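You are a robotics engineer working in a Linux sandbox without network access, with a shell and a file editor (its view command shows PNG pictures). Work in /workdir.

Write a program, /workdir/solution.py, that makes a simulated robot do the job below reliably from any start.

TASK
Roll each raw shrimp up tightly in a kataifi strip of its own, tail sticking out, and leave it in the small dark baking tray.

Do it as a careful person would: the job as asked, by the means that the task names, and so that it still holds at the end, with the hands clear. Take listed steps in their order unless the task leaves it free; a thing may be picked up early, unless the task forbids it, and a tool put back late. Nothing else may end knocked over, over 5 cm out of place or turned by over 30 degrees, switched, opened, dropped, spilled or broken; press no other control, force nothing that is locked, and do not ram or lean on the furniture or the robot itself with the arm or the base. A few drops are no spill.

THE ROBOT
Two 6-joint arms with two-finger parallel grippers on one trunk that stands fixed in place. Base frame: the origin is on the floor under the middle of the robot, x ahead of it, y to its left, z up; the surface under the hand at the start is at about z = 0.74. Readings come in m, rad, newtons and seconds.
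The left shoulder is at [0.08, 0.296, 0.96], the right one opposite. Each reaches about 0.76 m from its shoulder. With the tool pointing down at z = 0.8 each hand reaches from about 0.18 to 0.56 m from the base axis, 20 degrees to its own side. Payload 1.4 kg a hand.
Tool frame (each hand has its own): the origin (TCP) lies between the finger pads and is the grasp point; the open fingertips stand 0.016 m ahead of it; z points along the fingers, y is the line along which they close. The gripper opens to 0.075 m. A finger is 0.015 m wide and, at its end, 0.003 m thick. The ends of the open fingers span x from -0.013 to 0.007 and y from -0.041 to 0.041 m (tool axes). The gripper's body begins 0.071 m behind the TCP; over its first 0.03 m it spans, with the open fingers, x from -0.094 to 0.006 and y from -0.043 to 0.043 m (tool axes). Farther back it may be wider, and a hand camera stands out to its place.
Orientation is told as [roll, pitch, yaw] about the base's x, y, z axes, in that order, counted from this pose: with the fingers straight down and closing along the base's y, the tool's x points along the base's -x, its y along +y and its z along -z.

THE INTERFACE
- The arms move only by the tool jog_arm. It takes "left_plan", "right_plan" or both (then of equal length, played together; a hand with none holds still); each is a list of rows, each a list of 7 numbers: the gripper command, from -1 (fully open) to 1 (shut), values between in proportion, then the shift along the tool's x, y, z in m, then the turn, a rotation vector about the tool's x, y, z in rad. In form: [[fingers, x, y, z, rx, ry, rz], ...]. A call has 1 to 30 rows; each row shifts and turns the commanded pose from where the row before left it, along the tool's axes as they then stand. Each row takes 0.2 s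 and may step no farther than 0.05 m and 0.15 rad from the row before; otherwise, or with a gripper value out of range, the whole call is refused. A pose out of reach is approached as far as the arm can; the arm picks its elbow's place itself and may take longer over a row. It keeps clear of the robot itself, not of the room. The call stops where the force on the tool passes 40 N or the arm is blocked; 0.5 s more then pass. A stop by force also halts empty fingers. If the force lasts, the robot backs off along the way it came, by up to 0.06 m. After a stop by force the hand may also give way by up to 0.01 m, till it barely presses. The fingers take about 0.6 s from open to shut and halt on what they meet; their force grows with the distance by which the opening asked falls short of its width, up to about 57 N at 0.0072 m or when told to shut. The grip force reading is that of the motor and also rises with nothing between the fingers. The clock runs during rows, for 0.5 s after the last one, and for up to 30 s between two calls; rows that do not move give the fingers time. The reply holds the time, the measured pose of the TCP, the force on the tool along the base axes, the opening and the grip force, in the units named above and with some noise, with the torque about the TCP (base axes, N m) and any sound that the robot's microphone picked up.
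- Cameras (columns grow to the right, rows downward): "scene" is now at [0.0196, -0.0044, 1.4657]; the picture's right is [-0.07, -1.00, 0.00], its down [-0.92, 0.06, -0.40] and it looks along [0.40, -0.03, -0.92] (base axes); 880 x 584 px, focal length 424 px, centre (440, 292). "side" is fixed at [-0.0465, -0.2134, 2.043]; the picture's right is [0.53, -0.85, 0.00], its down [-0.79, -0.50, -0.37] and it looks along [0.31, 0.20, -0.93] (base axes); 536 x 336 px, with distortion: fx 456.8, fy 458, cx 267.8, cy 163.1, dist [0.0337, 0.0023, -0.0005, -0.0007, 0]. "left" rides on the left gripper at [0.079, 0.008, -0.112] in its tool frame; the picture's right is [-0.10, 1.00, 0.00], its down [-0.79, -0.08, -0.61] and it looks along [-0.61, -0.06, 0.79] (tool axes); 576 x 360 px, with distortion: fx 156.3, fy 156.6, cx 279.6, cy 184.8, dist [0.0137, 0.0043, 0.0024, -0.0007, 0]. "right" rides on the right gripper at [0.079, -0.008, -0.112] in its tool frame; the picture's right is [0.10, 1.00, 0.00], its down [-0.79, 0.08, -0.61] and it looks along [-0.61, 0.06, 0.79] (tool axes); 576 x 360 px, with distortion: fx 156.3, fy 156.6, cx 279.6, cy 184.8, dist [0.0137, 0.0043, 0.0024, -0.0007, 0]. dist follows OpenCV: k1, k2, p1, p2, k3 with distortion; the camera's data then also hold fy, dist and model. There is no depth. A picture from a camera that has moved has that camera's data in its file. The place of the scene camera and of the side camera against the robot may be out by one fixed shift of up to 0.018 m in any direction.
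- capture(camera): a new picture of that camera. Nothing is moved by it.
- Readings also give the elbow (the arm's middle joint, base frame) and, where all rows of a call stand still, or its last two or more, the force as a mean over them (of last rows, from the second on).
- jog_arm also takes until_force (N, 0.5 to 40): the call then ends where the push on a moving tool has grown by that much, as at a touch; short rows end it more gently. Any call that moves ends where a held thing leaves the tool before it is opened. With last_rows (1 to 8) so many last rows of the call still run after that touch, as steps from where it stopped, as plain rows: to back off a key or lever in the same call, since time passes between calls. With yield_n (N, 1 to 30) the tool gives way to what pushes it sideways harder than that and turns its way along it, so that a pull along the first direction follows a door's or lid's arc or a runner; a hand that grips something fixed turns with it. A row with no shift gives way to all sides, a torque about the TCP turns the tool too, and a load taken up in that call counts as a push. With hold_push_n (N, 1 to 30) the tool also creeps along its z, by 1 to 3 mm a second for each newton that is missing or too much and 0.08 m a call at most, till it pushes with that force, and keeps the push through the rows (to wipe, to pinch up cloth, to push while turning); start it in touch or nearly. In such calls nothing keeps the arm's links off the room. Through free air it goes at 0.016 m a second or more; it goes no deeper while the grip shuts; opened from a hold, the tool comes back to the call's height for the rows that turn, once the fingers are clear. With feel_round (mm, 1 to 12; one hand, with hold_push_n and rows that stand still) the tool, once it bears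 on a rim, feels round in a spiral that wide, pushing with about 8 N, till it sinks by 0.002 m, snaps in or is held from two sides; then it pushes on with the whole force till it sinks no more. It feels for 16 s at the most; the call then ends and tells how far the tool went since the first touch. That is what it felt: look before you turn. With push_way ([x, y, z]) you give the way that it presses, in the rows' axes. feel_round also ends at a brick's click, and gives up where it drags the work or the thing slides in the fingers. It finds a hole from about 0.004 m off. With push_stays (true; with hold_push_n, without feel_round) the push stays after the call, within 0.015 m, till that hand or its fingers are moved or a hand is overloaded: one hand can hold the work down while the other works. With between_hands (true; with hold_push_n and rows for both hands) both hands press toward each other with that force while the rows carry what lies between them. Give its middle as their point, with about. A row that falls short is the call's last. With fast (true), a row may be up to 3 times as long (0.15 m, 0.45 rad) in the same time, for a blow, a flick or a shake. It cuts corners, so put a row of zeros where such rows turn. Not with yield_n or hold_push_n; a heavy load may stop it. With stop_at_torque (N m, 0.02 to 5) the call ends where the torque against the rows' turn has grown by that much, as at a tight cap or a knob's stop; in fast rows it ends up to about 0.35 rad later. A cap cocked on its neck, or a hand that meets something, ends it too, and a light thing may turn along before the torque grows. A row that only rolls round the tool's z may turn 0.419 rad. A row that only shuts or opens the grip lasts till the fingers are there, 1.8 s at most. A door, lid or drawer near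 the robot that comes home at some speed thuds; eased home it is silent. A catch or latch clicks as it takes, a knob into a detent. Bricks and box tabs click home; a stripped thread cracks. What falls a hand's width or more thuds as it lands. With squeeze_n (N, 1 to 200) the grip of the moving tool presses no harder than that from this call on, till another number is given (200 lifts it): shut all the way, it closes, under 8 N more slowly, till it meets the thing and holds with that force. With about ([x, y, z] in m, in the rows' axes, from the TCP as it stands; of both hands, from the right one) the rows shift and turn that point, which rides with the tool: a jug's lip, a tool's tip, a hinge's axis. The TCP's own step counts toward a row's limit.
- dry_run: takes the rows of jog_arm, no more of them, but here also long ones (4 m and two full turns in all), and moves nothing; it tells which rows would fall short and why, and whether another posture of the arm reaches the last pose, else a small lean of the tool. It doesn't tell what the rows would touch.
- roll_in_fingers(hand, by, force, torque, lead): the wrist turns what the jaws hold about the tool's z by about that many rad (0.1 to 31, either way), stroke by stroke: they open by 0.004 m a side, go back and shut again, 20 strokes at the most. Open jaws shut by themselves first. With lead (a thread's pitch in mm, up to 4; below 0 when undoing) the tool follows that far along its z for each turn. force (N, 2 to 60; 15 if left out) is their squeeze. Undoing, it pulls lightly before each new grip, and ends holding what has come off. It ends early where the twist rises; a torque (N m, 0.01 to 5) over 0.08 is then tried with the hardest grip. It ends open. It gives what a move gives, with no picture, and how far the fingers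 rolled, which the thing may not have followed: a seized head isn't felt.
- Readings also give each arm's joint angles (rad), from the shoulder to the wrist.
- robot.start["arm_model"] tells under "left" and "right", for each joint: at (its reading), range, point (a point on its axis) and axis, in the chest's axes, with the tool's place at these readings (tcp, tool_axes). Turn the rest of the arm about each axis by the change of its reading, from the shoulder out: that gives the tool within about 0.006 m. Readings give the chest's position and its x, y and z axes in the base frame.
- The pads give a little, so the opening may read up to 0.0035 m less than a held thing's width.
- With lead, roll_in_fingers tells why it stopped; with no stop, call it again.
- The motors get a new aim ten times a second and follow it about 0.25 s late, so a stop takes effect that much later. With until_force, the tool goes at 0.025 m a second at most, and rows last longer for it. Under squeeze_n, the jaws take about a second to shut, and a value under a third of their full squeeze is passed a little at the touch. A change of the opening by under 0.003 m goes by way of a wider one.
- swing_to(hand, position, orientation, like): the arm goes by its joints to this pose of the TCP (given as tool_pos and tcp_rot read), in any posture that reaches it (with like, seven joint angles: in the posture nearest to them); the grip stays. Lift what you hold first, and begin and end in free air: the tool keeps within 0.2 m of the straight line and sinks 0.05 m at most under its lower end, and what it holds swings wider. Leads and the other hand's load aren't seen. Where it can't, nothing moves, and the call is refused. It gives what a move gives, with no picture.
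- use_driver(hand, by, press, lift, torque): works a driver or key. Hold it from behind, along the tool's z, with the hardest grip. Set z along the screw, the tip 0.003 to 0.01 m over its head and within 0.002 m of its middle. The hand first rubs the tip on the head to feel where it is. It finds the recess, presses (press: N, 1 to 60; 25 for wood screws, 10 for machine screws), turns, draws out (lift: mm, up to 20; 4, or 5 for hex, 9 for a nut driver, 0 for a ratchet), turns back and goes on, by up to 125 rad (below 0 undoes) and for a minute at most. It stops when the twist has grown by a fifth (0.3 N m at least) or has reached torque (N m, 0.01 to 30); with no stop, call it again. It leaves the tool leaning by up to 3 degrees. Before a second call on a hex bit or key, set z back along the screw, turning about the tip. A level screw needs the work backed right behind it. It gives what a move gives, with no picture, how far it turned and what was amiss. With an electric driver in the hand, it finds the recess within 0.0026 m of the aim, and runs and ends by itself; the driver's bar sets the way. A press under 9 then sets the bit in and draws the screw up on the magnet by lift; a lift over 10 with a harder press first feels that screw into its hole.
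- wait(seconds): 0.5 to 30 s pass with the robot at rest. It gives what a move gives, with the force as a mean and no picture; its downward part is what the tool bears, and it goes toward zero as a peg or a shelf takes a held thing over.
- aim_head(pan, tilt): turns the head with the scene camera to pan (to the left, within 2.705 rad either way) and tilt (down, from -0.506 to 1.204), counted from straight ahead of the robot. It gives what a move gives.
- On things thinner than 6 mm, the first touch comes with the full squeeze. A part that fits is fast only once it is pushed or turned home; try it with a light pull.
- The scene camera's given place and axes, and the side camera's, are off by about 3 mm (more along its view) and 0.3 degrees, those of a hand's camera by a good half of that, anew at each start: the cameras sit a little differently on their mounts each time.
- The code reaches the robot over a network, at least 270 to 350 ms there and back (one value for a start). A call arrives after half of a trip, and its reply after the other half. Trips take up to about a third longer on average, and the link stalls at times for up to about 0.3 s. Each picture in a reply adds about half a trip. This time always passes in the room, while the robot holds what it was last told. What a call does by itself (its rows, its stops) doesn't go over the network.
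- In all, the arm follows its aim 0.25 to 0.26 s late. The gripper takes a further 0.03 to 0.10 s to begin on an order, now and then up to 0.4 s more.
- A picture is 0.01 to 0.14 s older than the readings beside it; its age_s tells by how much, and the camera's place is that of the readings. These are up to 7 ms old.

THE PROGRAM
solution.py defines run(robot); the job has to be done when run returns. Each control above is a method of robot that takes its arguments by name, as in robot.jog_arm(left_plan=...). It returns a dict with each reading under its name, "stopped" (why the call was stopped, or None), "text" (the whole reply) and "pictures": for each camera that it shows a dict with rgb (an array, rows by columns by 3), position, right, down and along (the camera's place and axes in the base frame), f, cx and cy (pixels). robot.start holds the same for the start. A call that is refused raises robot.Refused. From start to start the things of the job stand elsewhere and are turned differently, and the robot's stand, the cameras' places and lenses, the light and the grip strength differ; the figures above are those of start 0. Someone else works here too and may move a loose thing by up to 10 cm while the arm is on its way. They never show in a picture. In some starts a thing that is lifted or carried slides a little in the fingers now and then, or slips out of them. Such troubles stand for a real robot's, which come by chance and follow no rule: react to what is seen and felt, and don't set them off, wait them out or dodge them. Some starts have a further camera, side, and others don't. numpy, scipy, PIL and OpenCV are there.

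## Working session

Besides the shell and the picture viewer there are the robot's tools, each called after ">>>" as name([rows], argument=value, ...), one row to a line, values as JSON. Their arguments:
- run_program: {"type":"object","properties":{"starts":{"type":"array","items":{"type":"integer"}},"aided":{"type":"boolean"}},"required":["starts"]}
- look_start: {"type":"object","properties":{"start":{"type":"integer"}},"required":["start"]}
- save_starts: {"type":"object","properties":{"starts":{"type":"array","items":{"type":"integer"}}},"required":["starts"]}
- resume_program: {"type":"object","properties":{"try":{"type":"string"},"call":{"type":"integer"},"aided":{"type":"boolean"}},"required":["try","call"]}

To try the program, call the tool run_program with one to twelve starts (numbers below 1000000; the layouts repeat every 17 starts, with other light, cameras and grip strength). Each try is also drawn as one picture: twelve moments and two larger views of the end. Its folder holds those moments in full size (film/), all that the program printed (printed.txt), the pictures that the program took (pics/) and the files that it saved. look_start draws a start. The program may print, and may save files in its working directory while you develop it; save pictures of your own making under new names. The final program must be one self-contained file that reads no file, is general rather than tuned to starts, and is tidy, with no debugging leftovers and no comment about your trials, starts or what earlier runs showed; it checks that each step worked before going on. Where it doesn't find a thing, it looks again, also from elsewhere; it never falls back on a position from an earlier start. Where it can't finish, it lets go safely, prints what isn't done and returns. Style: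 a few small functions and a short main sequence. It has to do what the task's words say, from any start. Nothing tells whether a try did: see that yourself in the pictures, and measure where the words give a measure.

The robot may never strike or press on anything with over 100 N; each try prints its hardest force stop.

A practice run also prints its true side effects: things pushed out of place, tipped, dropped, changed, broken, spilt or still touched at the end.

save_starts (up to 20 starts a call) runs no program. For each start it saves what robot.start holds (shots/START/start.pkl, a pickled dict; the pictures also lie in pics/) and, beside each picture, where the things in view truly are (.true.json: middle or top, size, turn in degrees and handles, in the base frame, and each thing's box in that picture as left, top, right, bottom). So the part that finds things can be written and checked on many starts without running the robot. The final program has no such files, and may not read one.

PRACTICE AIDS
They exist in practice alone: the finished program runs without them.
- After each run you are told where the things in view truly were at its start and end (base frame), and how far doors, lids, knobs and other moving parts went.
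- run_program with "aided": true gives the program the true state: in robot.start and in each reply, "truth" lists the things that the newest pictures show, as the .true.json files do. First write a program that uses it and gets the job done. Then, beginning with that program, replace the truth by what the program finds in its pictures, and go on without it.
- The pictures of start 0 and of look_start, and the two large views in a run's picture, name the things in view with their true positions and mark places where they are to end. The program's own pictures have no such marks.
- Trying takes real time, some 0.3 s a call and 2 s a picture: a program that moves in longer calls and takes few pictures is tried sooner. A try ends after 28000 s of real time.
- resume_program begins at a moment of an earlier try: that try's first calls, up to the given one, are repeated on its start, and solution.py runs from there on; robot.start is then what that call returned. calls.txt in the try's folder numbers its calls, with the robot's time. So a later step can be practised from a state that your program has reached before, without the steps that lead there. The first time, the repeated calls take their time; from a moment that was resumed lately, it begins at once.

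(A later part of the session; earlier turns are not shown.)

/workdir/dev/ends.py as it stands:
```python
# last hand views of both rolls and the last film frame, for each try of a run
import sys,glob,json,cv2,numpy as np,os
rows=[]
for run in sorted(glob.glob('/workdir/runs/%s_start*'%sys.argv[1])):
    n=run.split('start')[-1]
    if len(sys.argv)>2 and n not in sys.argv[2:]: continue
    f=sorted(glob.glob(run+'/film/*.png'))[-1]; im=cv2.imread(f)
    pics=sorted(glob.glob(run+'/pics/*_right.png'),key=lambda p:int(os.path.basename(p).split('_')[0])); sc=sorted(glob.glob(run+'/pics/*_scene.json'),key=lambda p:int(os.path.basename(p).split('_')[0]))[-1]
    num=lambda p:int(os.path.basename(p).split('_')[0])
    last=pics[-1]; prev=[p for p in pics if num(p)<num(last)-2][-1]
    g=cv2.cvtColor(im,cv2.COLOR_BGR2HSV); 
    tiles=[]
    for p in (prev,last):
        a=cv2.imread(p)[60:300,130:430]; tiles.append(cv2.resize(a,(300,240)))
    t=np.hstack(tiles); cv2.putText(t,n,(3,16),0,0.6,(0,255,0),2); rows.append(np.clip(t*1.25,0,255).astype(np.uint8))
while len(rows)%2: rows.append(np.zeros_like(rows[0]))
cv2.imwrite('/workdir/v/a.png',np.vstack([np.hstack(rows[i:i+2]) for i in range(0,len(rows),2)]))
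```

>>> run_program(starts=[255,256,257,258,259,260,261,262,263,264,265,266])

```text
start 255: the program ran to its end; ended at 716 s after 376 calls; force stops 0; side effects: none; picture: runs/061_start255/film.png
truly, at the start (base frame, m): small dark baking tray top [0.34, -0.235, 0.744], turned -90.0 degrees; buttered kataifi strip middle [0.333, 0.093, 0.763], its own corners [[0.219, 0.114, 0.761], [0.218, 0.074, 0.761], [0.449, 0.074, 0.763], [0.449, 0.109, 0.763]], 100% lying open; buttered kataifi strip middle [0.331, -0.037, 0.763], its own corners [[0.216, -0.017, 0.761], [0.217, -0.054, 0.761], [0.445, -0.058, 0.763], [0.448, -0.019, 0.763]], 100% lying open; straightened raw shrimp middle [0.297, 0.328, 0.755], turned -34.0 degrees; straightened raw shrimp middle [0.473, 0.328, 0.75], turned -76.0 degrees; pastry board middle [0.363, 0.027, 0.751], turned -91.0 degrees; blue shrimp dish middle [0.289, 0.304, 0.746], turned -83.0 degrees; small dark baking tray middle [0.34, -0.235, 0.747], turned -90.0 degrees; recipe leaflet middle [0.612, 0.05, 0.873], turned -89.0 degrees
truly, at the end (base frame, m): small dark baking tray top [0.341, -0.227, 0.744], turned -89.0 degrees; buttered kataifi strip middle [0.388, -0.16, 0.761], its own corners [[0.368, -0.171, 0.745], [0.408, -0.171, 0.747], [0.408, -0.154, 0.772], [0.38, -0.155, 0.771]], 23% lying open; buttered kataifi strip middle [0.318, -0.287, 0.76], its own corners [[0.341, -0.29, 0.745], [0.304, -0.291, 0.745], [0.294, -0.291, 0.766], [0.329, -0.298, 0.759]], 23% lying open; straightened raw shrimp middle [0.301, -0.283, 0.76], turned 2.0 degrees; straightened raw shrimp middle [0.365, -0.164, 0.762], turned 2.0 degrees; blue shrimp dish middle [0.289, 0.304, 0.746], turned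 -83.0 degrees; small dark baking tray middle [0.341, -0.227, 0.747], turned -89.0 degrees; sealed dough carton middle [0.6, -0.328, 0.765], turned -94.0 degrees; pastry board middle [0.363, 0.027, 0.751], turned -91.0 degrees

start 256: the program ran to its end; ended at 846 s after 432 calls; force stops 0; side effects: none; picture: runs/061_start256/film.png
truly, at the start (base frame, m): small dark baking tray top [0.49, -0.285, 0.744], turned -90.0 degrees; buttered kataifi strip middle [0.483, 0.05, 0.763], its own corners [[0.368, 0.068, 0.761], [0.368, 0.028, 0.761], [0.599, 0.034, 0.763], [0.598, 0.07, 0.763]], 100% lying open; buttered kataifi strip middle [0.484, -0.08, 0.763], its own corners [[0.368, -0.062, 0.761], [0.371, -0.099, 0.761], [0.598, -0.097, 0.763], [0.6, -0.058, 0.763]], 100% lying open; straightened raw shrimp middle [0.324, 0.179, 0.75], turned -88.0 degrees; straightened raw shrimp middle [0.537, 0.289, 0.755], turned -134.0 degrees; pastry board middle [0.515, -0.015, 0.751], turned -89.0 degrees; small dark baking tray middle [0.49, -0.285, 0.747], turned -90.0 degrees; blue shrimp dish middle [0.536, 0.257, 0.746], turned -112.0 degrees
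truly, at the end (base frame, m): small dark baking tray top [0.49, -0.286, 0.744], turned -89.0 degrees; buttered kataifi strip middle [0.515, -0.221, 0.76], its own corners [[0.485, -0.223, 0.745], [0.524, -0.231, 0.745], [0.536, -0.211, 0.765], [0.504, -0.215, 0.752]], 24% lying open; buttered kataifi strip middle [0.466, -0.351, 0.761], its own corners [[0.47, -0.34, 0.745], [0.435, -0.352, 0.745], [0.447, -0.359, 0.753], [0.478, -0.337, 0.751]], 22% lying open; straightened raw shrimp middle [0.454, -0.351, 0.768], turned 0.0 degrees; straightened raw shrimp middle [0.535, -0.221, 0.762], turned -172.0 degrees; small dark baking tray middle [0.49, -0.286, 0.747], turned -89.0 degrees; blue shrimp dish middle [0.536, 0.257, 0.746], turned -112.0 degrees

start 257: the program ran to its end; ended at 799 s after 412 calls; force stops 0; side effects: none; picture: runs/061_start257/film.png
truly, at the start (base frame, m): small dark baking tray top [0.49, -0.385, 0.744], turned -90.0 degrees; buttered kataifi strip middle [0.463, -0.051, 0.763], its own corners [[0.349, -0.026, 0.761], [0.347, -0.066, 0.761], [0.577, -0.074, 0.763], [0.579, -0.038, 0.763]], 100% lying open; buttered kataifi strip middle [0.457, -0.181, 0.763], its own corners [[0.342, -0.156, 0.761], [0.342, -0.194, 0.761], [0.569, -0.205, 0.763], [0.573, -0.166, 0.763]], 100% lying open; straightened raw shrimp middle [0.664, 0.167, 0.75], turned -136.0 degrees; straightened raw shrimp middle [0.418, 0.185, 0.755], turned 17.0 degrees; pastry board middle [0.491, -0.117, 0.751], turned -93.0 degrees; blue shrimp dish middle [0.434, 0.151, 0.746], turned -98.0 degrees; small dark baking tray middle [0.49, -0.385, 0.747], turned -90.0 degrees
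truly, at the end (base frame, m): small dark baking tray top [0.488, -0.391, 0.744], turned -89.0 degrees; buttered kataifi strip middle [0.492, -0.326, 0.76], its own corners [[0.457, -0.321, 0.749], [0.495, -0.33, 0.745], [0.521, -0.32, 0.767], [0.487, -0.316, 0.757]], 27% lying open; buttered kataifi strip middle [0.439, -0.444, 0.763], its own corners [[0.46, -0.454, 0.766], [0.427, -0.47, 0.772], [0.419, -0.442, 0.77], [0.454, -0.424, 0.767]], 22% lying open; straightened raw shrimp middle [0.457, -0.435, 0.757], turned -150.0 degrees; straightened raw shrimp middle [0.514, -0.329, 0.762], turned -175.0 degrees; small dark baking tray middle [0.488, -0.391, 0.747], turned -89.0 degrees; blue shrimp dish middle [0.434, 0.151, 0.746], turned -98.0 degrees

start 258: the program ran to its end; ended at 699 s after 362 calls; force stops 0; side effects: none; picture: runs/061_start258/film.png
truly, at the start (base frame, m): small dark baking tray top [0.39, -0.235, 0.744], turned -90.0 degrees; buttered kataifi strip middle [0.331, 0.101, 0.763], its own corners [[0.218, 0.131, 0.761], [0.214, 0.091, 0.761], [0.445, 0.074, 0.763], [0.448, 0.109, 0.763]], 100% lying open; buttered kataifi strip middle [0.319, -0.028, 0.763], its own corners [[0.206, 0.001, 0.761], [0.204, -0.036, 0.761], [0.431, -0.057, 0.763], [0.437, -0.018, 0.763]], 100% lying open; straightened raw shrimp middle [0.261, 0.316, 0.755], turned 139.0 degrees; straightened raw shrimp middle [0.376, 0.314, 0.755], turned 96.0 degrees; pastry board middle [0.356, 0.033, 0.751], turned -95.0 degrees; blue shrimp dish middle [0.304, 0.334, 0.746], turned -88.0 degrees; small dark baking tray middle [0.39, -0.235, 0.747], turned -90.0 degrees; recipe leaflet middle [0.666, 0.046, 0.873], turned -91.0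 degrees
truly, at the end (base frame, m): small dark baking tray top [0.39, -0.236, 0.744], turned -90.0 degrees; buttered kataifi strip middle [0.412, -0.17, 0.764], its own corners [[0.391, -0.154, 0.759], [0.431, -0.155, 0.753], [0.428, -0.179, 0.771], [0.397, -0.164, 0.773]], 21% lying open; buttered kataifi strip middle [0.334, -0.299, 0.761], its own corners [[0.346, -0.288, 0.745], [0.309, -0.292, 0.745], [0.314, -0.305, 0.773], [0.349, -0.307, 0.767]], 20% lying open; straightened raw shrimp middle [0.356, -0.294, 0.76], turned -177.0 degrees; straightened raw shrimp middle [0.424, -0.171, 0.76], turned -179.0 degrees; blue shrimp dish middle [0.302, 0.333, 0.746], turned -88.0 degrees; small dark baking tray middle [0.39, -0.236, 0.747], turned -90.0 degrees; sealed dough carton middle [0.65, -0.328, 0.765], turned -94.0 degrees; pastry board middle [0.356, 0.033, 0.751], turned -95.0 degrees

start 259: the program ran to its end; ended at 716 s after 382 calls; force stops 0; side effects: none; picture: runs/061_start259/film.png
truly, at the start (base frame, m): small dark baking tray top [0.39, -0.285, 0.744], turned -90.0 degrees; buttered kataifi strip middle [0.345, 0.072, 0.763], its own corners [[0.231, 0.097, 0.761], [0.229, 0.057, 0.761], [0.459, 0.049, 0.763], [0.461, 0.085, 0.763]], 100% lying open; buttered kataifi strip middle [0.338, -0.058, 0.763], its own corners [[0.224, -0.033, 0.761], [0.224, -0.07, 0.761], [0.451, -0.082, 0.763], [0.455, -0.043, 0.763]], 100% lying open; straightened raw shrimp middle [0.513, 0.231, 0.75], turned 90.0 degrees; straightened raw shrimp middle [0.391, 0.283, 0.755], turned -66.0 degrees; pastry board middle [0.372, 0.005, 0.751], turned -93.0 degrees; small dark baking tray middle [0.39, -0.285, 0.747],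 turned -90.0 degrees; blue shrimp dish middle [0.383, 0.312, 0.746], turned -96.0 degrees; recipe leaflet middle [0.655, 0.033, 0.873], turned -91.0 degrees
truly, at the end (base frame, m): small dark baking tray top [0.389, -0.288, 0.744], turned -89.0 degrees; buttered kataifi strip middle [0.443, -0.23, 0.76], its own corners [[0.417, -0.238, 0.745], [0.457, -0.244, 0.745], [0.469, -0.22, 0.761], [0.435, -0.221, 0.756]], 24% lying open; buttered kataifi strip middle [0.363, -0.351, 0.759], its own corners [[0.391, -0.332, 0.745], [0.353, -0.335, 0.745], [0.343, -0.365, 0.755], [0.382, -0.358, 0.755]], 25% lying open; straightened raw shrimp middle [0.333, -0.353, 0.761], turned 9.0 degrees; straightened raw shrimp middle [0.416, -0.234, 0.762], turned 0.0 degrees; blue shrimp dish middle [0.383, 0.312, 0.746], turned -96.0 degrees; small dark baking tray middle [0.389, -0.288, 0.747], turned -89.0 degrees; sealed dough carton middle [0.65, -0.378, 0.765], turned -94.0 degrees; pastry board middle [0.372, 0.005, 0.751], turned -93.0 degrees

start 260: the program ran to its end; ended at 746 s after 390 calls; force stops 0; side effects: none; picture: runs/061_start260/film.png
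truly, at the start (base frame, m): small dark baking tray top [0.44, -0.335, 0.744], turned -90.0 degrees; buttered kataifi strip middle [0.381, 0.023, 0.763], its own corners [[0.271, 0.061, 0.761], [0.264, 0.022, 0.761], [0.492, -0.013, 0.763], [0.498, 0.023, 0.763]], 100% lying open; buttered kataifi strip middle [0.36, -0.105, 0.763], its own corners [[0.249, -0.067, 0.761], [0.245, -0.104, 0.761], [0.469, -0.142, 0.763], [0.477, -0.104, 0.763]], 100% lying open; straightened raw shrimp middle [0.41, 0.221, 0.755], turned -42.0 degrees; straightened raw shrimp middle [0.53, 0.255, 0.75], turned 73.0 degrees; pastry board middle [0.401, -0.046, 0.751], turned -100.0 degrees; blue shrimp dish middle [0.367, 0.244, 0.746], turned -90.0 degrees; small dark baking tray middle [0.44, -0.335, 0.747], turned -90.0 degrees
truly, at the end (base frame, m): small dark baking tray top [0.44, -0.335, 0.744], turned -90.0 degrees; buttered kataifi strip middle [0.492, -0.269, 0.762], its own corners [[0.473, -0.262, 0.745], [0.51, -0.274, 0.745], [0.5, -0.267, 0.775], [0.472, -0.254, 0.761]], 23% lying open; buttered kataifi strip middle [0.413, -0.397, 0.759], its own corners [[0.437, -0.372, 0.745], [0.401, -0.38, 0.746], [0.391, -0.415, 0.754], [0.425, -0.398, 0.75]], 27% lying open; straightened raw shrimp middle [0.463, -0.27, 0.759], turned -5.0 degrees; straightened raw shrimp middle [0.388, -0.4, 0.76], turned 12.0 degrees; blue shrimp dish middle [0.367, 0.244, 0.746], turned -90.0 degrees; small dark baking tray middle [0.44, -0.335, 0.747], turned -90.0 degrees; pastry board middle [0.401, -0.046, 0.751], turned -100.0 degrees

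start 261: the program ran to its end; ended at 760 s after 395 calls; force stops 0; side effects: none; picture: runs/061_start261/film.png
truly, at the start (base frame, m): small dark baking tray top [0.44, -0.335, 0.744], turned -90.0 degrees; buttered kataifi strip middle [0.383, -0.012, 0.763], its own corners [[0.268, 0.004, 0.761], [0.269, -0.036, 0.761], [0.499, -0.025, 0.763], [0.498, 0.011, 0.763]], 100% lying open; buttered kataifi strip middle [0.388, -0.141, 0.763], its own corners [[0.271, -0.127, 0.761], [0.275, -0.164, 0.761], [0.502, -0.156, 0.763], [0.503, -0.117, 0.763]], 100% lying open; straightened raw shrimp middle [0.428, 0.214, 0.755], turned 86.0 degrees; straightened raw shrimp middle [0.466, 0.187, 0.755], turned -100.0 degrees; pastry board middle [0.417, -0.076, 0.751], turned -88.0 degrees; blue shrimp dish middle [0.402, 0.21, 0.746], turned -97.0 degrees; small dark baking tray middle [0.44, -0.335, 0.747], turned -90.0 degrees; recipe leaflet middle [0.697, 0.074, 0.873], turned -87.0 degrees
truly, at the end (base frame, m): small dark baking tray top [0.44, -0.335, 0.744], turned -90.0 degrees; buttered kataifi strip middle [0.46, -0.272, 0.76], its own corners [[0.439, -0.275, 0.745], [0.479, -0.274, 0.745], [0.474, -0.267, 0.771], [0.441, -0.263, 0.757]], 22% lying open; buttered kataifi strip middle [0.384, -0.399, 0.762], its own corners [[0.403, -0.415, 0.751], [0.366, -0.412, 0.751], [0.365, -0.387, 0.769], [0.396, -0.405, 0.771]], 20% lying open; straightened raw shrimp middle [0.479, -0.273, 0.762], turned -172.0 degrees; straightened raw shrimp middle [0.401, -0.399, 0.757], turned 174.0 degrees; blue shrimp dish middle [0.402, 0.21, 0.746], turned -97.0 degrees; small dark baking tray middle [0.44, -0.335, 0.747], turned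 -90.0 degrees; pastry board middle [0.417, -0.076, 0.751], turned -88.0 degrees

start 262: the program ran to its end; ended at 924 s after 454 calls; force stops 0; side effects: none; picture: runs/061_start262/film.png
truly, at the start (base frame, m): small dark baking tray top [0.49, -0.385, 0.744], turned -90.0 degrees; buttered kataifi strip middle [0.439, -0.016, 0.763], its own corners [[0.325, 0.013, 0.761], [0.322, -0.027, 0.761], [0.552, -0.042, 0.763], [0.555, -0.006, 0.763]], 100% lying open; buttered kataifi strip middle [0.428, -0.145, 0.763], its own corners [[0.314, -0.117, 0.761], [0.314, -0.154, 0.761], [0.54, -0.172, 0.763], [0.545, -0.134, 0.763]], 100% lying open; straightened raw shrimp middle [0.498, 0.246, 0.756], turned -158.0 degrees; straightened raw shrimp middle [0.368, 0.177, 0.75], turned 135.0 degrees; pastry board middle [0.464, -0.083, 0.751], turned -95.0 degrees; blue shrimp dish middle [0.529, 0.192, 0.746], turned -85.0 degrees; small dark baking tray middle [0.49, -0.385, 0.747], turned -90.0 degrees
truly, at the end (base frame, m): small dark baking tray top [0.489, -0.392, 0.744], turned -89.0 degrees; buttered kataifi strip middle [0.489, -0.374, 0.756], its own corners [[0.467, -0.425, 0.747], [0.507, -0.419, 0.749], [0.516, -0.362, 0.748], [0.492, -0.383, 0.762]], 42% lying open; buttered kataifi strip middle [0.43, -0.456, 0.761], its own corners [[0.448, -0.466, 0.775], [0.411, -0.462, 0.779], [0.407, -0.454, 0.751], [0.441, -0.447, 0.76]], 20% lying open; straightened raw shrimp middle [0.472, -0.374, 0.759], turned 23.0 degrees; straightened raw shrimp middle [0.447, -0.46, 0.759], turned 178.0 degrees; small dark baking tray middle [0.489, -0.392, 0.747], turned -89.0 degrees; blue shrimp dish middle [0.529, 0.192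, 0.746], turned -85.0 degrees; pastry board middle [0.464, -0.083, 0.751], turned -95.0 degrees
Not done: roll 2, since the fingers keep missing the roll

start 263: the program ran to its end; ended at 821 s after 406 calls; force stops 0; side effects: none; picture: runs/061_start263/film.png
truly, at the start (base frame, m): small dark baking tray top [0.39, -0.335, 0.744], turned -90.0 degrees; buttered kataifi strip middle [0.368, -0.009, 0.763], its own corners [[0.252, 0.006, 0.761], [0.253, -0.034, 0.761], [0.484, -0.023, 0.763], [0.483, 0.013, 0.763]], 100% lying open; buttered kataifi strip middle [0.372, -0.139, 0.763], its own corners [[0.256, -0.125, 0.761], [0.259, -0.162, 0.761], [0.487, -0.154, 0.763], [0.487, -0.115, 0.763]], 100% lying open; straightened raw shrimp middle [0.335, 0.216, 0.755], turned 37.0 degrees; straightened raw shrimp middle [0.461, 0.174, 0.75], turned -122.0 degrees; pastry board middle [0.401, -0.073, 0.751], turned -88.0 degrees; blue shrimp dish middle [0.314, 0.199, 0.746], turned -84.0 degrees; small dark baking tray middle [0.39, -0.335, 0.747], turned -90.0 degrees; recipe leaflet middle [0.656, -0.032, 0.873], turned -88.0 degrees
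truly, at the end (base frame, m): small dark baking tray top [0.389, -0.335, 0.744], turned -90.0 degrees; buttered kataifi strip middle [0.416, -0.274, 0.759], its own corners [[0.39, -0.29, 0.746], [0.431, -0.29, 0.747], [0.437, -0.26, 0.753], [0.402, -0.263, 0.761]], 21% lying open; buttered kataifi strip middle [0.333, -0.399, 0.761], its own corners [[0.351, -0.39, 0.745], [0.314, -0.391, 0.745], [0.311, -0.406, 0.77], [0.347, -0.411, 0.763]], 21% lying open; straightened raw shrimp middle [0.441, -0.271, 0.761], turned -174.0 degrees; straightened raw shrimp middle [0.351, -0.395, 0.763], turned 178.0 degrees; blue shrimp dish middle [0.314, 0.199, 0.746], turned -84.0 degrees; small dark baking tray middle [0.389, -0.335, 0.747], turned -90.0 degrees; sealed dough carton middle [0.65, -0.428, 0.765], turned -94.0 degrees; pastry board middle [0.401, -0.073, 0.751], turned -88.0 degrees

start 264: the program ran to its end; ended at 825 s after 405 calls; force stops 0; side effects: none; picture: runs/061_start264/film.png
truly, at the start (base frame, m): small dark baking tray top [0.39, -0.335, 0.744], turned -90.0 degrees; buttered kataifi strip middle [0.373, -0.002, 0.763], its own corners [[0.257, 0.017, 0.761], [0.257, -0.024, 0.761], [0.488, -0.018, 0.763], [0.488, 0.018, 0.763]], 100% lying open; buttered kataifi strip middle [0.374, -0.132, 0.763], its own corners [[0.258, -0.114, 0.761], [0.26, -0.151, 0.761], [0.487, -0.149, 0.763], [0.489, -0.11, 0.763]], 100% lying open; straightened raw shrimp middle [0.265, 0.213, 0.75], turned 89.0 degrees; straightened raw shrimp middle [0.537, 0.231, 0.75], turned 84.0 degrees; blue shrimp dish middle [0.39, 0.22, 0.746], turned -90.0 degrees; pastry board middle [0.404, -0.067, 0.751], turned -90.0 degrees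; small dark baking tray middle [0.39, -0.335, 0.747], turned -90.0 degrees; recipe leaflet middle [0.656, -0.063, 0.873], turned -91.0 degrees
truly, at the end (base frame, m): small dark baking tray top [0.391, -0.341, 0.744], turned -90.0 degrees; buttered kataifi strip middle [0.421, -0.275, 0.761], its own corners [[0.391, -0.28, 0.745], [0.431, -0.285, 0.745], [0.438, -0.271, 0.77], [0.406, -0.271, 0.774]], 23% lying open; buttered kataifi strip middle [0.362, -0.409, 0.763], its own corners [[0.4, -0.427, 0.758], [0.364, -0.421, 0.753], [0.334, -0.408, 0.775], [0.373, -0.417, 0.772]], 29% lying open; straightened raw shrimp middle [0.441, -0.277, 0.761], turned -178.0 degrees; straightened raw shrimp middle [0.334, -0.406, 0.761], turned 1.0 degrees; small dark baking tray middle [0.391, -0.341, 0.747], turned -90.0 degrees; blue shrimp dish middle [0.39, 0.22, 0.746], turned -90.0 degrees; sealed dough carton middle [0.65, -0.428, 0.765], turned -94.0 degrees; pastry board middle [0.404, -0.067, 0.751], turned -90.0 degrees

start 265: the program ran to its end; ended at 766 s after 399 calls; force stops 0; side effects: none; picture: runs/061_start265/film.png
truly, at the start (base frame, m): small dark baking tray top [0.39, -0.335, 0.744], turned -90.0 degrees; buttered kataifi strip middle [0.318, 0.009, 0.763], its own corners [[0.201, 0.02, 0.761], [0.204, -0.02, 0.761], [0.434, -0.001, 0.763], [0.432, 0.035, 0.763]], 100% lying open; buttered kataifi strip middle [0.326, -0.121, 0.763], its own corners [[0.21, -0.11, 0.761], [0.214, -0.147, 0.761], [0.441, -0.132, 0.763], [0.441, -0.093, 0.763]], 100% lying open; straightened raw shrimp middle [0.255, 0.18, 0.75], turned -62.0 degrees; straightened raw shrimp middle [0.569, 0.24, 0.75], turned -107.0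 degrees; pastry board middle [0.353, -0.054, 0.751], turned -86.0 degrees; small dark baking tray middle [0.39, -0.335, 0.747], turned -90.0 degrees; recipe leaflet middle [0.617, -0.04, 0.873], turned -91.0 degrees; blue shrimp dish middle [0.39, 0.22, 0.746], turned -90.0 degrees; sealed dough carton middle [0.65, -0.428, 0.765], turned -94.0 degrees
truly, at the end (base frame, m): small dark baking tray top [0.385, -0.293, 0.744], turned -89.0 degrees; buttered kataifi strip middle [0.402, -0.224, 0.762], its own corners [[0.402, -0.232, 0.745], [0.44, -0.227, 0.748], [0.407, -0.227, 0.776], [0.374, -0.211, 0.769]], 24% lying open; buttered kataifi strip middle [0.36, -0.354, 0.759], its own corners [[0.4, -0.354, 0.745], [0.363, -0.356, 0.745], [0.334, -0.368, 0.771], [0.368, -0.363, 0.764]], 31% lying open; straightened raw shrimp middle [0.323, -0.358, 0.76], turned 12.0 degrees; straightened raw shrimp middle [0.4, -0.228, 0.762], turned 173.0 degrees; blue shrimp dish middle [0.39, 0.22, 0.746], turned -90.0 degrees; small dark baking tray middle [0.385, -0.293, 0.747], turned -89.0 degrees; pastry board middle [0.353, -0.054, 0.751], turned -86.0 degrees; sealed dough carton middle [0.65, -0.428, 0.765], turned -94.0 degrees
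Not done: roll 2, since the strip has not wound round its shrimp

start 266: the program ran to its end; ended at 796 s after 408 calls; force stops 0; side effects: none; picture: runs/061_start266/film.png
truly, at the start (base frame, m): small dark baking tray top [0.44, -0.335, 0.744], turned -90.0 degrees; buttered kataifi strip middle [0.388, -0.001, 0.763], its own corners [[0.272, -0.003, 0.761], [0.279, -0.042, 0.761], [0.505, 0.002, 0.763], [0.499, 0.038, 0.763]], 100% lying open; buttered kataifi strip middle [0.411, -0.129, 0.763], its own corners [[0.294, -0.131, 0.761], [0.303, -0.167, 0.761], [0.526, -0.127, 0.763], [0.522, -0.089, 0.763]], 100% lying open; straightened raw shrimp middle [0.29, 0.175, 0.75], turned -66.0 degrees; straightened raw shrimp middle [0.424, 0.272, 0.755], turned 19.0 degrees; blue shrimp dish middle [0.443, 0.225, 0.746], turned -90.0 degrees; pastry board middle [0.43, -0.06, 0.751], turned -80.0 degrees; small dark baking tray middle [0.44, -0.335, 0.747], turned -90.0 degrees; recipe leaflet middle [0.71, -0.05, 0.873], turned -91.0 degrees
truly, at the end (base frame, m): small dark baking tray top [0.443, -0.353, 0.744], turned -89.0 degrees; buttered kataifi strip middle [0.465, -0.287, 0.764], its own corners [[0.436, -0.272, 0.755], [0.476, -0.275, 0.75], [0.483, -0.295, 0.773], [0.45, -0.282, 0.774]], 22% lying open; buttered kataifi strip middle [0.418, -0.415, 0.759], its own corners [[0.456, -0.399, 0.746], [0.419, -0.401, 0.745], [0.392, -0.423, 0.748], [0.43, -0.413, 0.751]], 28% lying open; straightened raw shrimp middle [0.393, -0.418, 0.76], turned 11.0 degrees; straightened raw shrimp middle [0.488, -0.29, 0.76], turned 179.0 degrees; small dark baking tray middle [0.443, -0.353, 0.747], turned -89.0 degrees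; blue shrimp dish middle [0.443, 0.225, 0.746], turned -90.0 degrees; pastry board middle [0.43, -0.06, 0.751], turned -80.0 degrees
```

```bash
cd /workdir; python3 dev/ends.py 061; cat runs/061_start262/calls.txt | tail -110 | cut -c1-160 | head -5; ls runs/061_start262 runs/061_start262/film; ls runs/061_start262/pics | tail -70 | tr '\n' ' '
```

```text
345 672.3 s capture
346 672.9 s capture
347 674.6 s jog_arm
348 678.7 s jog_arm
349 680.4 s jog_arm
runs/061_start262:
calls.txt
film
film.png
pics
printed.txt
solution.py

runs/061_start262/film:
00_0s.png
01_45s.png
02_81s.png
03_122s.png
04_176s.png
05_265s.png
06_370s.png
07_475s.png
08_557s.png
09_667s.png
10_782s.png
11_924s.png
333_right.json 333_right.png 334_right.json 334_right.png 337_scene.json 337_scene.png 339_right.json 339_right.png 340_right.json 340_right.png 351_right.json 351_right.png 352_right.json 352_right.png 367_left.json 367_left.png 368_left.json 368_left.png 391_right.json 391_right.png 392_right.json 392_right.png 404_right.json 404_right.png 405_right.json 405_right.png 413_right.json 413_right.png 414_right.json 414_right.png 423_right.json 423_right.png 424_right.json 424_right.png 431_right.json 431_right.png 432_right.json 432_right.png 440_right.json 440_right.png 441_right.json 441_right.png 448_right.json 448_right.png 449_right.json 449_right.png 455_right.json 455_right.png 456_right.json 456_right.png 465_right.json 465_right.png 466_right.json 466_right.png 474_right.json 474_right.png 475_right.json 475_right.png 484_right.json 484_right.png 485_right.json 485_right.png 493_right.json 493_right.png 494_right.json 494_right.png 502_right.json 502_right.png 503_right.json 503_right.png 
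```

View /workdir/v/a.png

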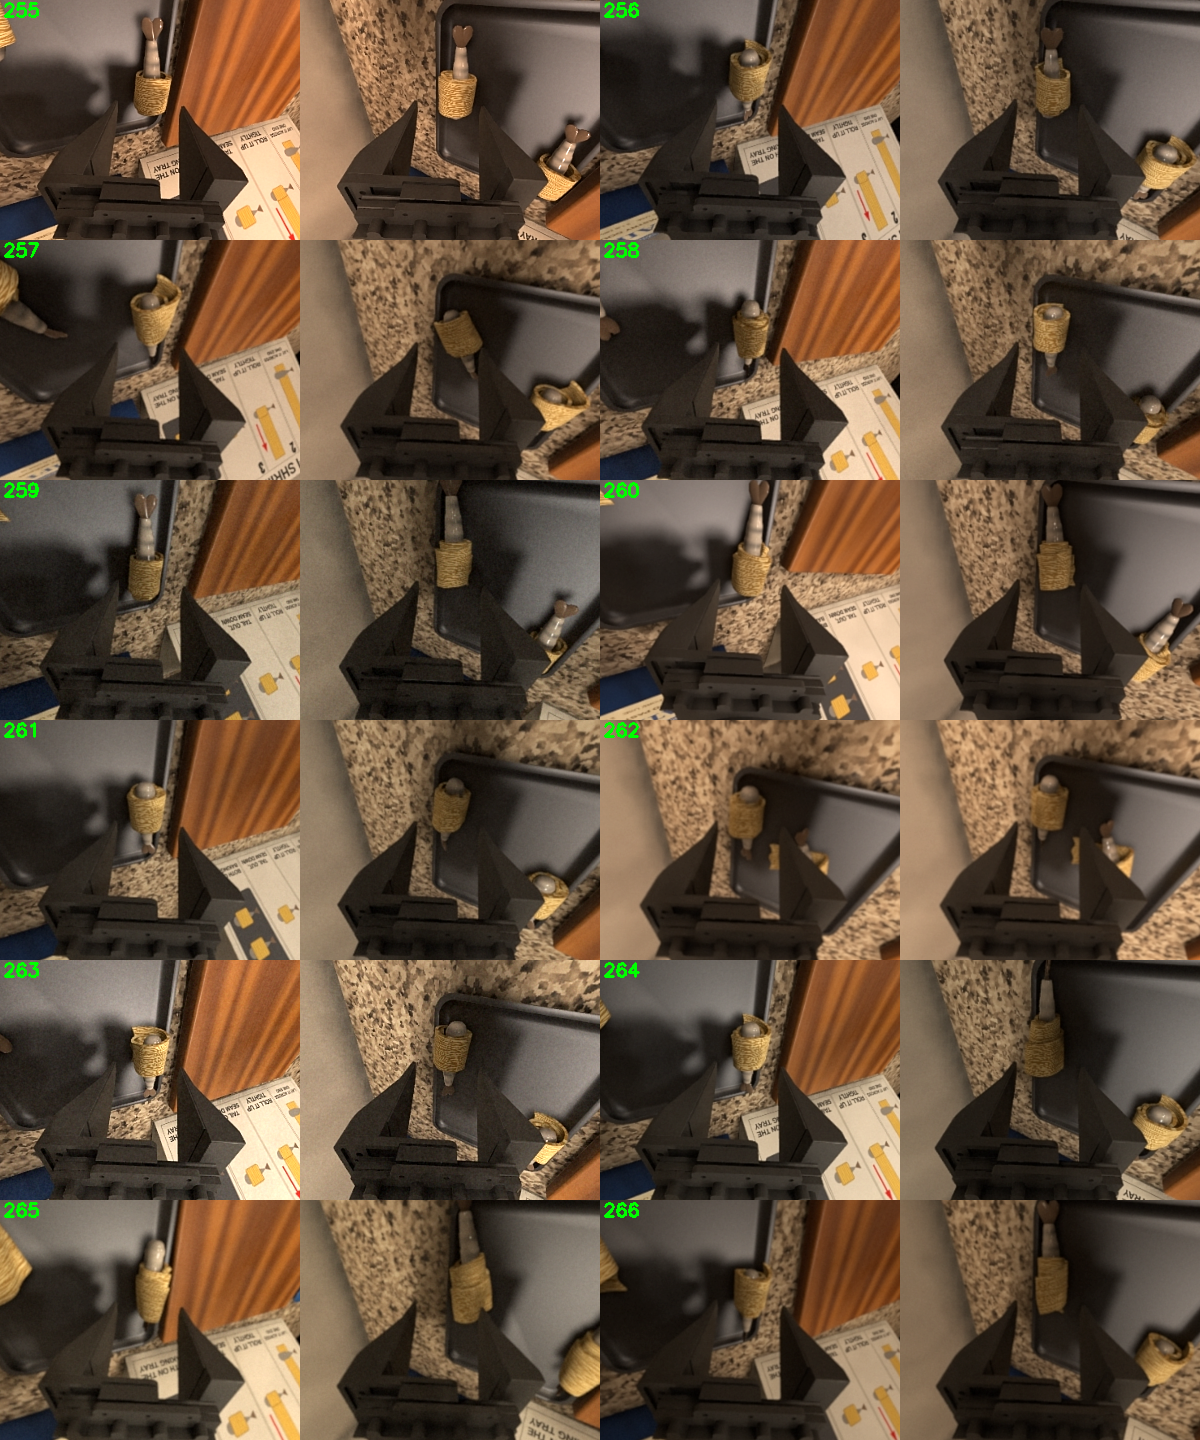

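```bash
cd /workdir; cat > dev/seq.py <<'P'
import sys,glob,cv2,numpy as np
d=sys.argv[1]; a,b=int(sys.argv[2]),int(sys.argv[3])
fs=[f for f in sorted(glob.glob(f'/workdir/runs/{d}/pics/*.png')) if a<=int(f.split('/')[-1][:3])<=b and 'scene' not in f and 'side' not in f]
nums={int(f.split('/')[-1][:3]) for f in fs}
fs=[f for f in fs if int(f.split('/')[-1][:3])+1 not in nums]
ims=[]
for f in fs:
    im=cv2.imread(f)[0:300,110:470]; im=np.clip(im*1.25,0,255).astype(np.uint8); cv2.putText(im,f.split('/')[-1][:-4],(2,14),0,0.5,(0,255,0)); ims.append(im)
cols=4; h,w=ims[0].shape[:2]; S=np.zeros((-(-len(ims)//cols)*h,cols*w,3),np.uint8)
for k,i in enumerate(ims): S[k//cols*h:k//cols*h+h,k%cols*w:k%cols*w+w]=i
cv2.imwrite(sys.argv[4] if len(sys.argv)>4 else '/workdir/v/a.png',S)
P
python3 dev/seq.py 061_start262 330 503; ls runs/061_start265/pics | grep png | tail -40 | tr '\n' ' '; python3 dev/seq.py 061_start265 290 503 /workdir/v/b.png
```

```text
247_right.png 251_scene.png 253_scene.png 255_left.png 256_left.png 281_left.png 282_left.png 284_left.png 285_left.png 297_left.png 298_left.png 300_left.png 301_left.png 302_left.png 303_left.png 319_left.png 320_left.png 323_scene.png 325_right.png 326_right.png 337_right.png 338_right.png 352_left.png 353_left.png 376_right.png 377_right.png 389_right.png 390_right.png 398_right.png 399_right.png 408_right.png 409_right.png 417_right.png 418_right.png 427_right.png 428_right.png 436_right.png 437_right.png 444_right.png 445_right.png 
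```

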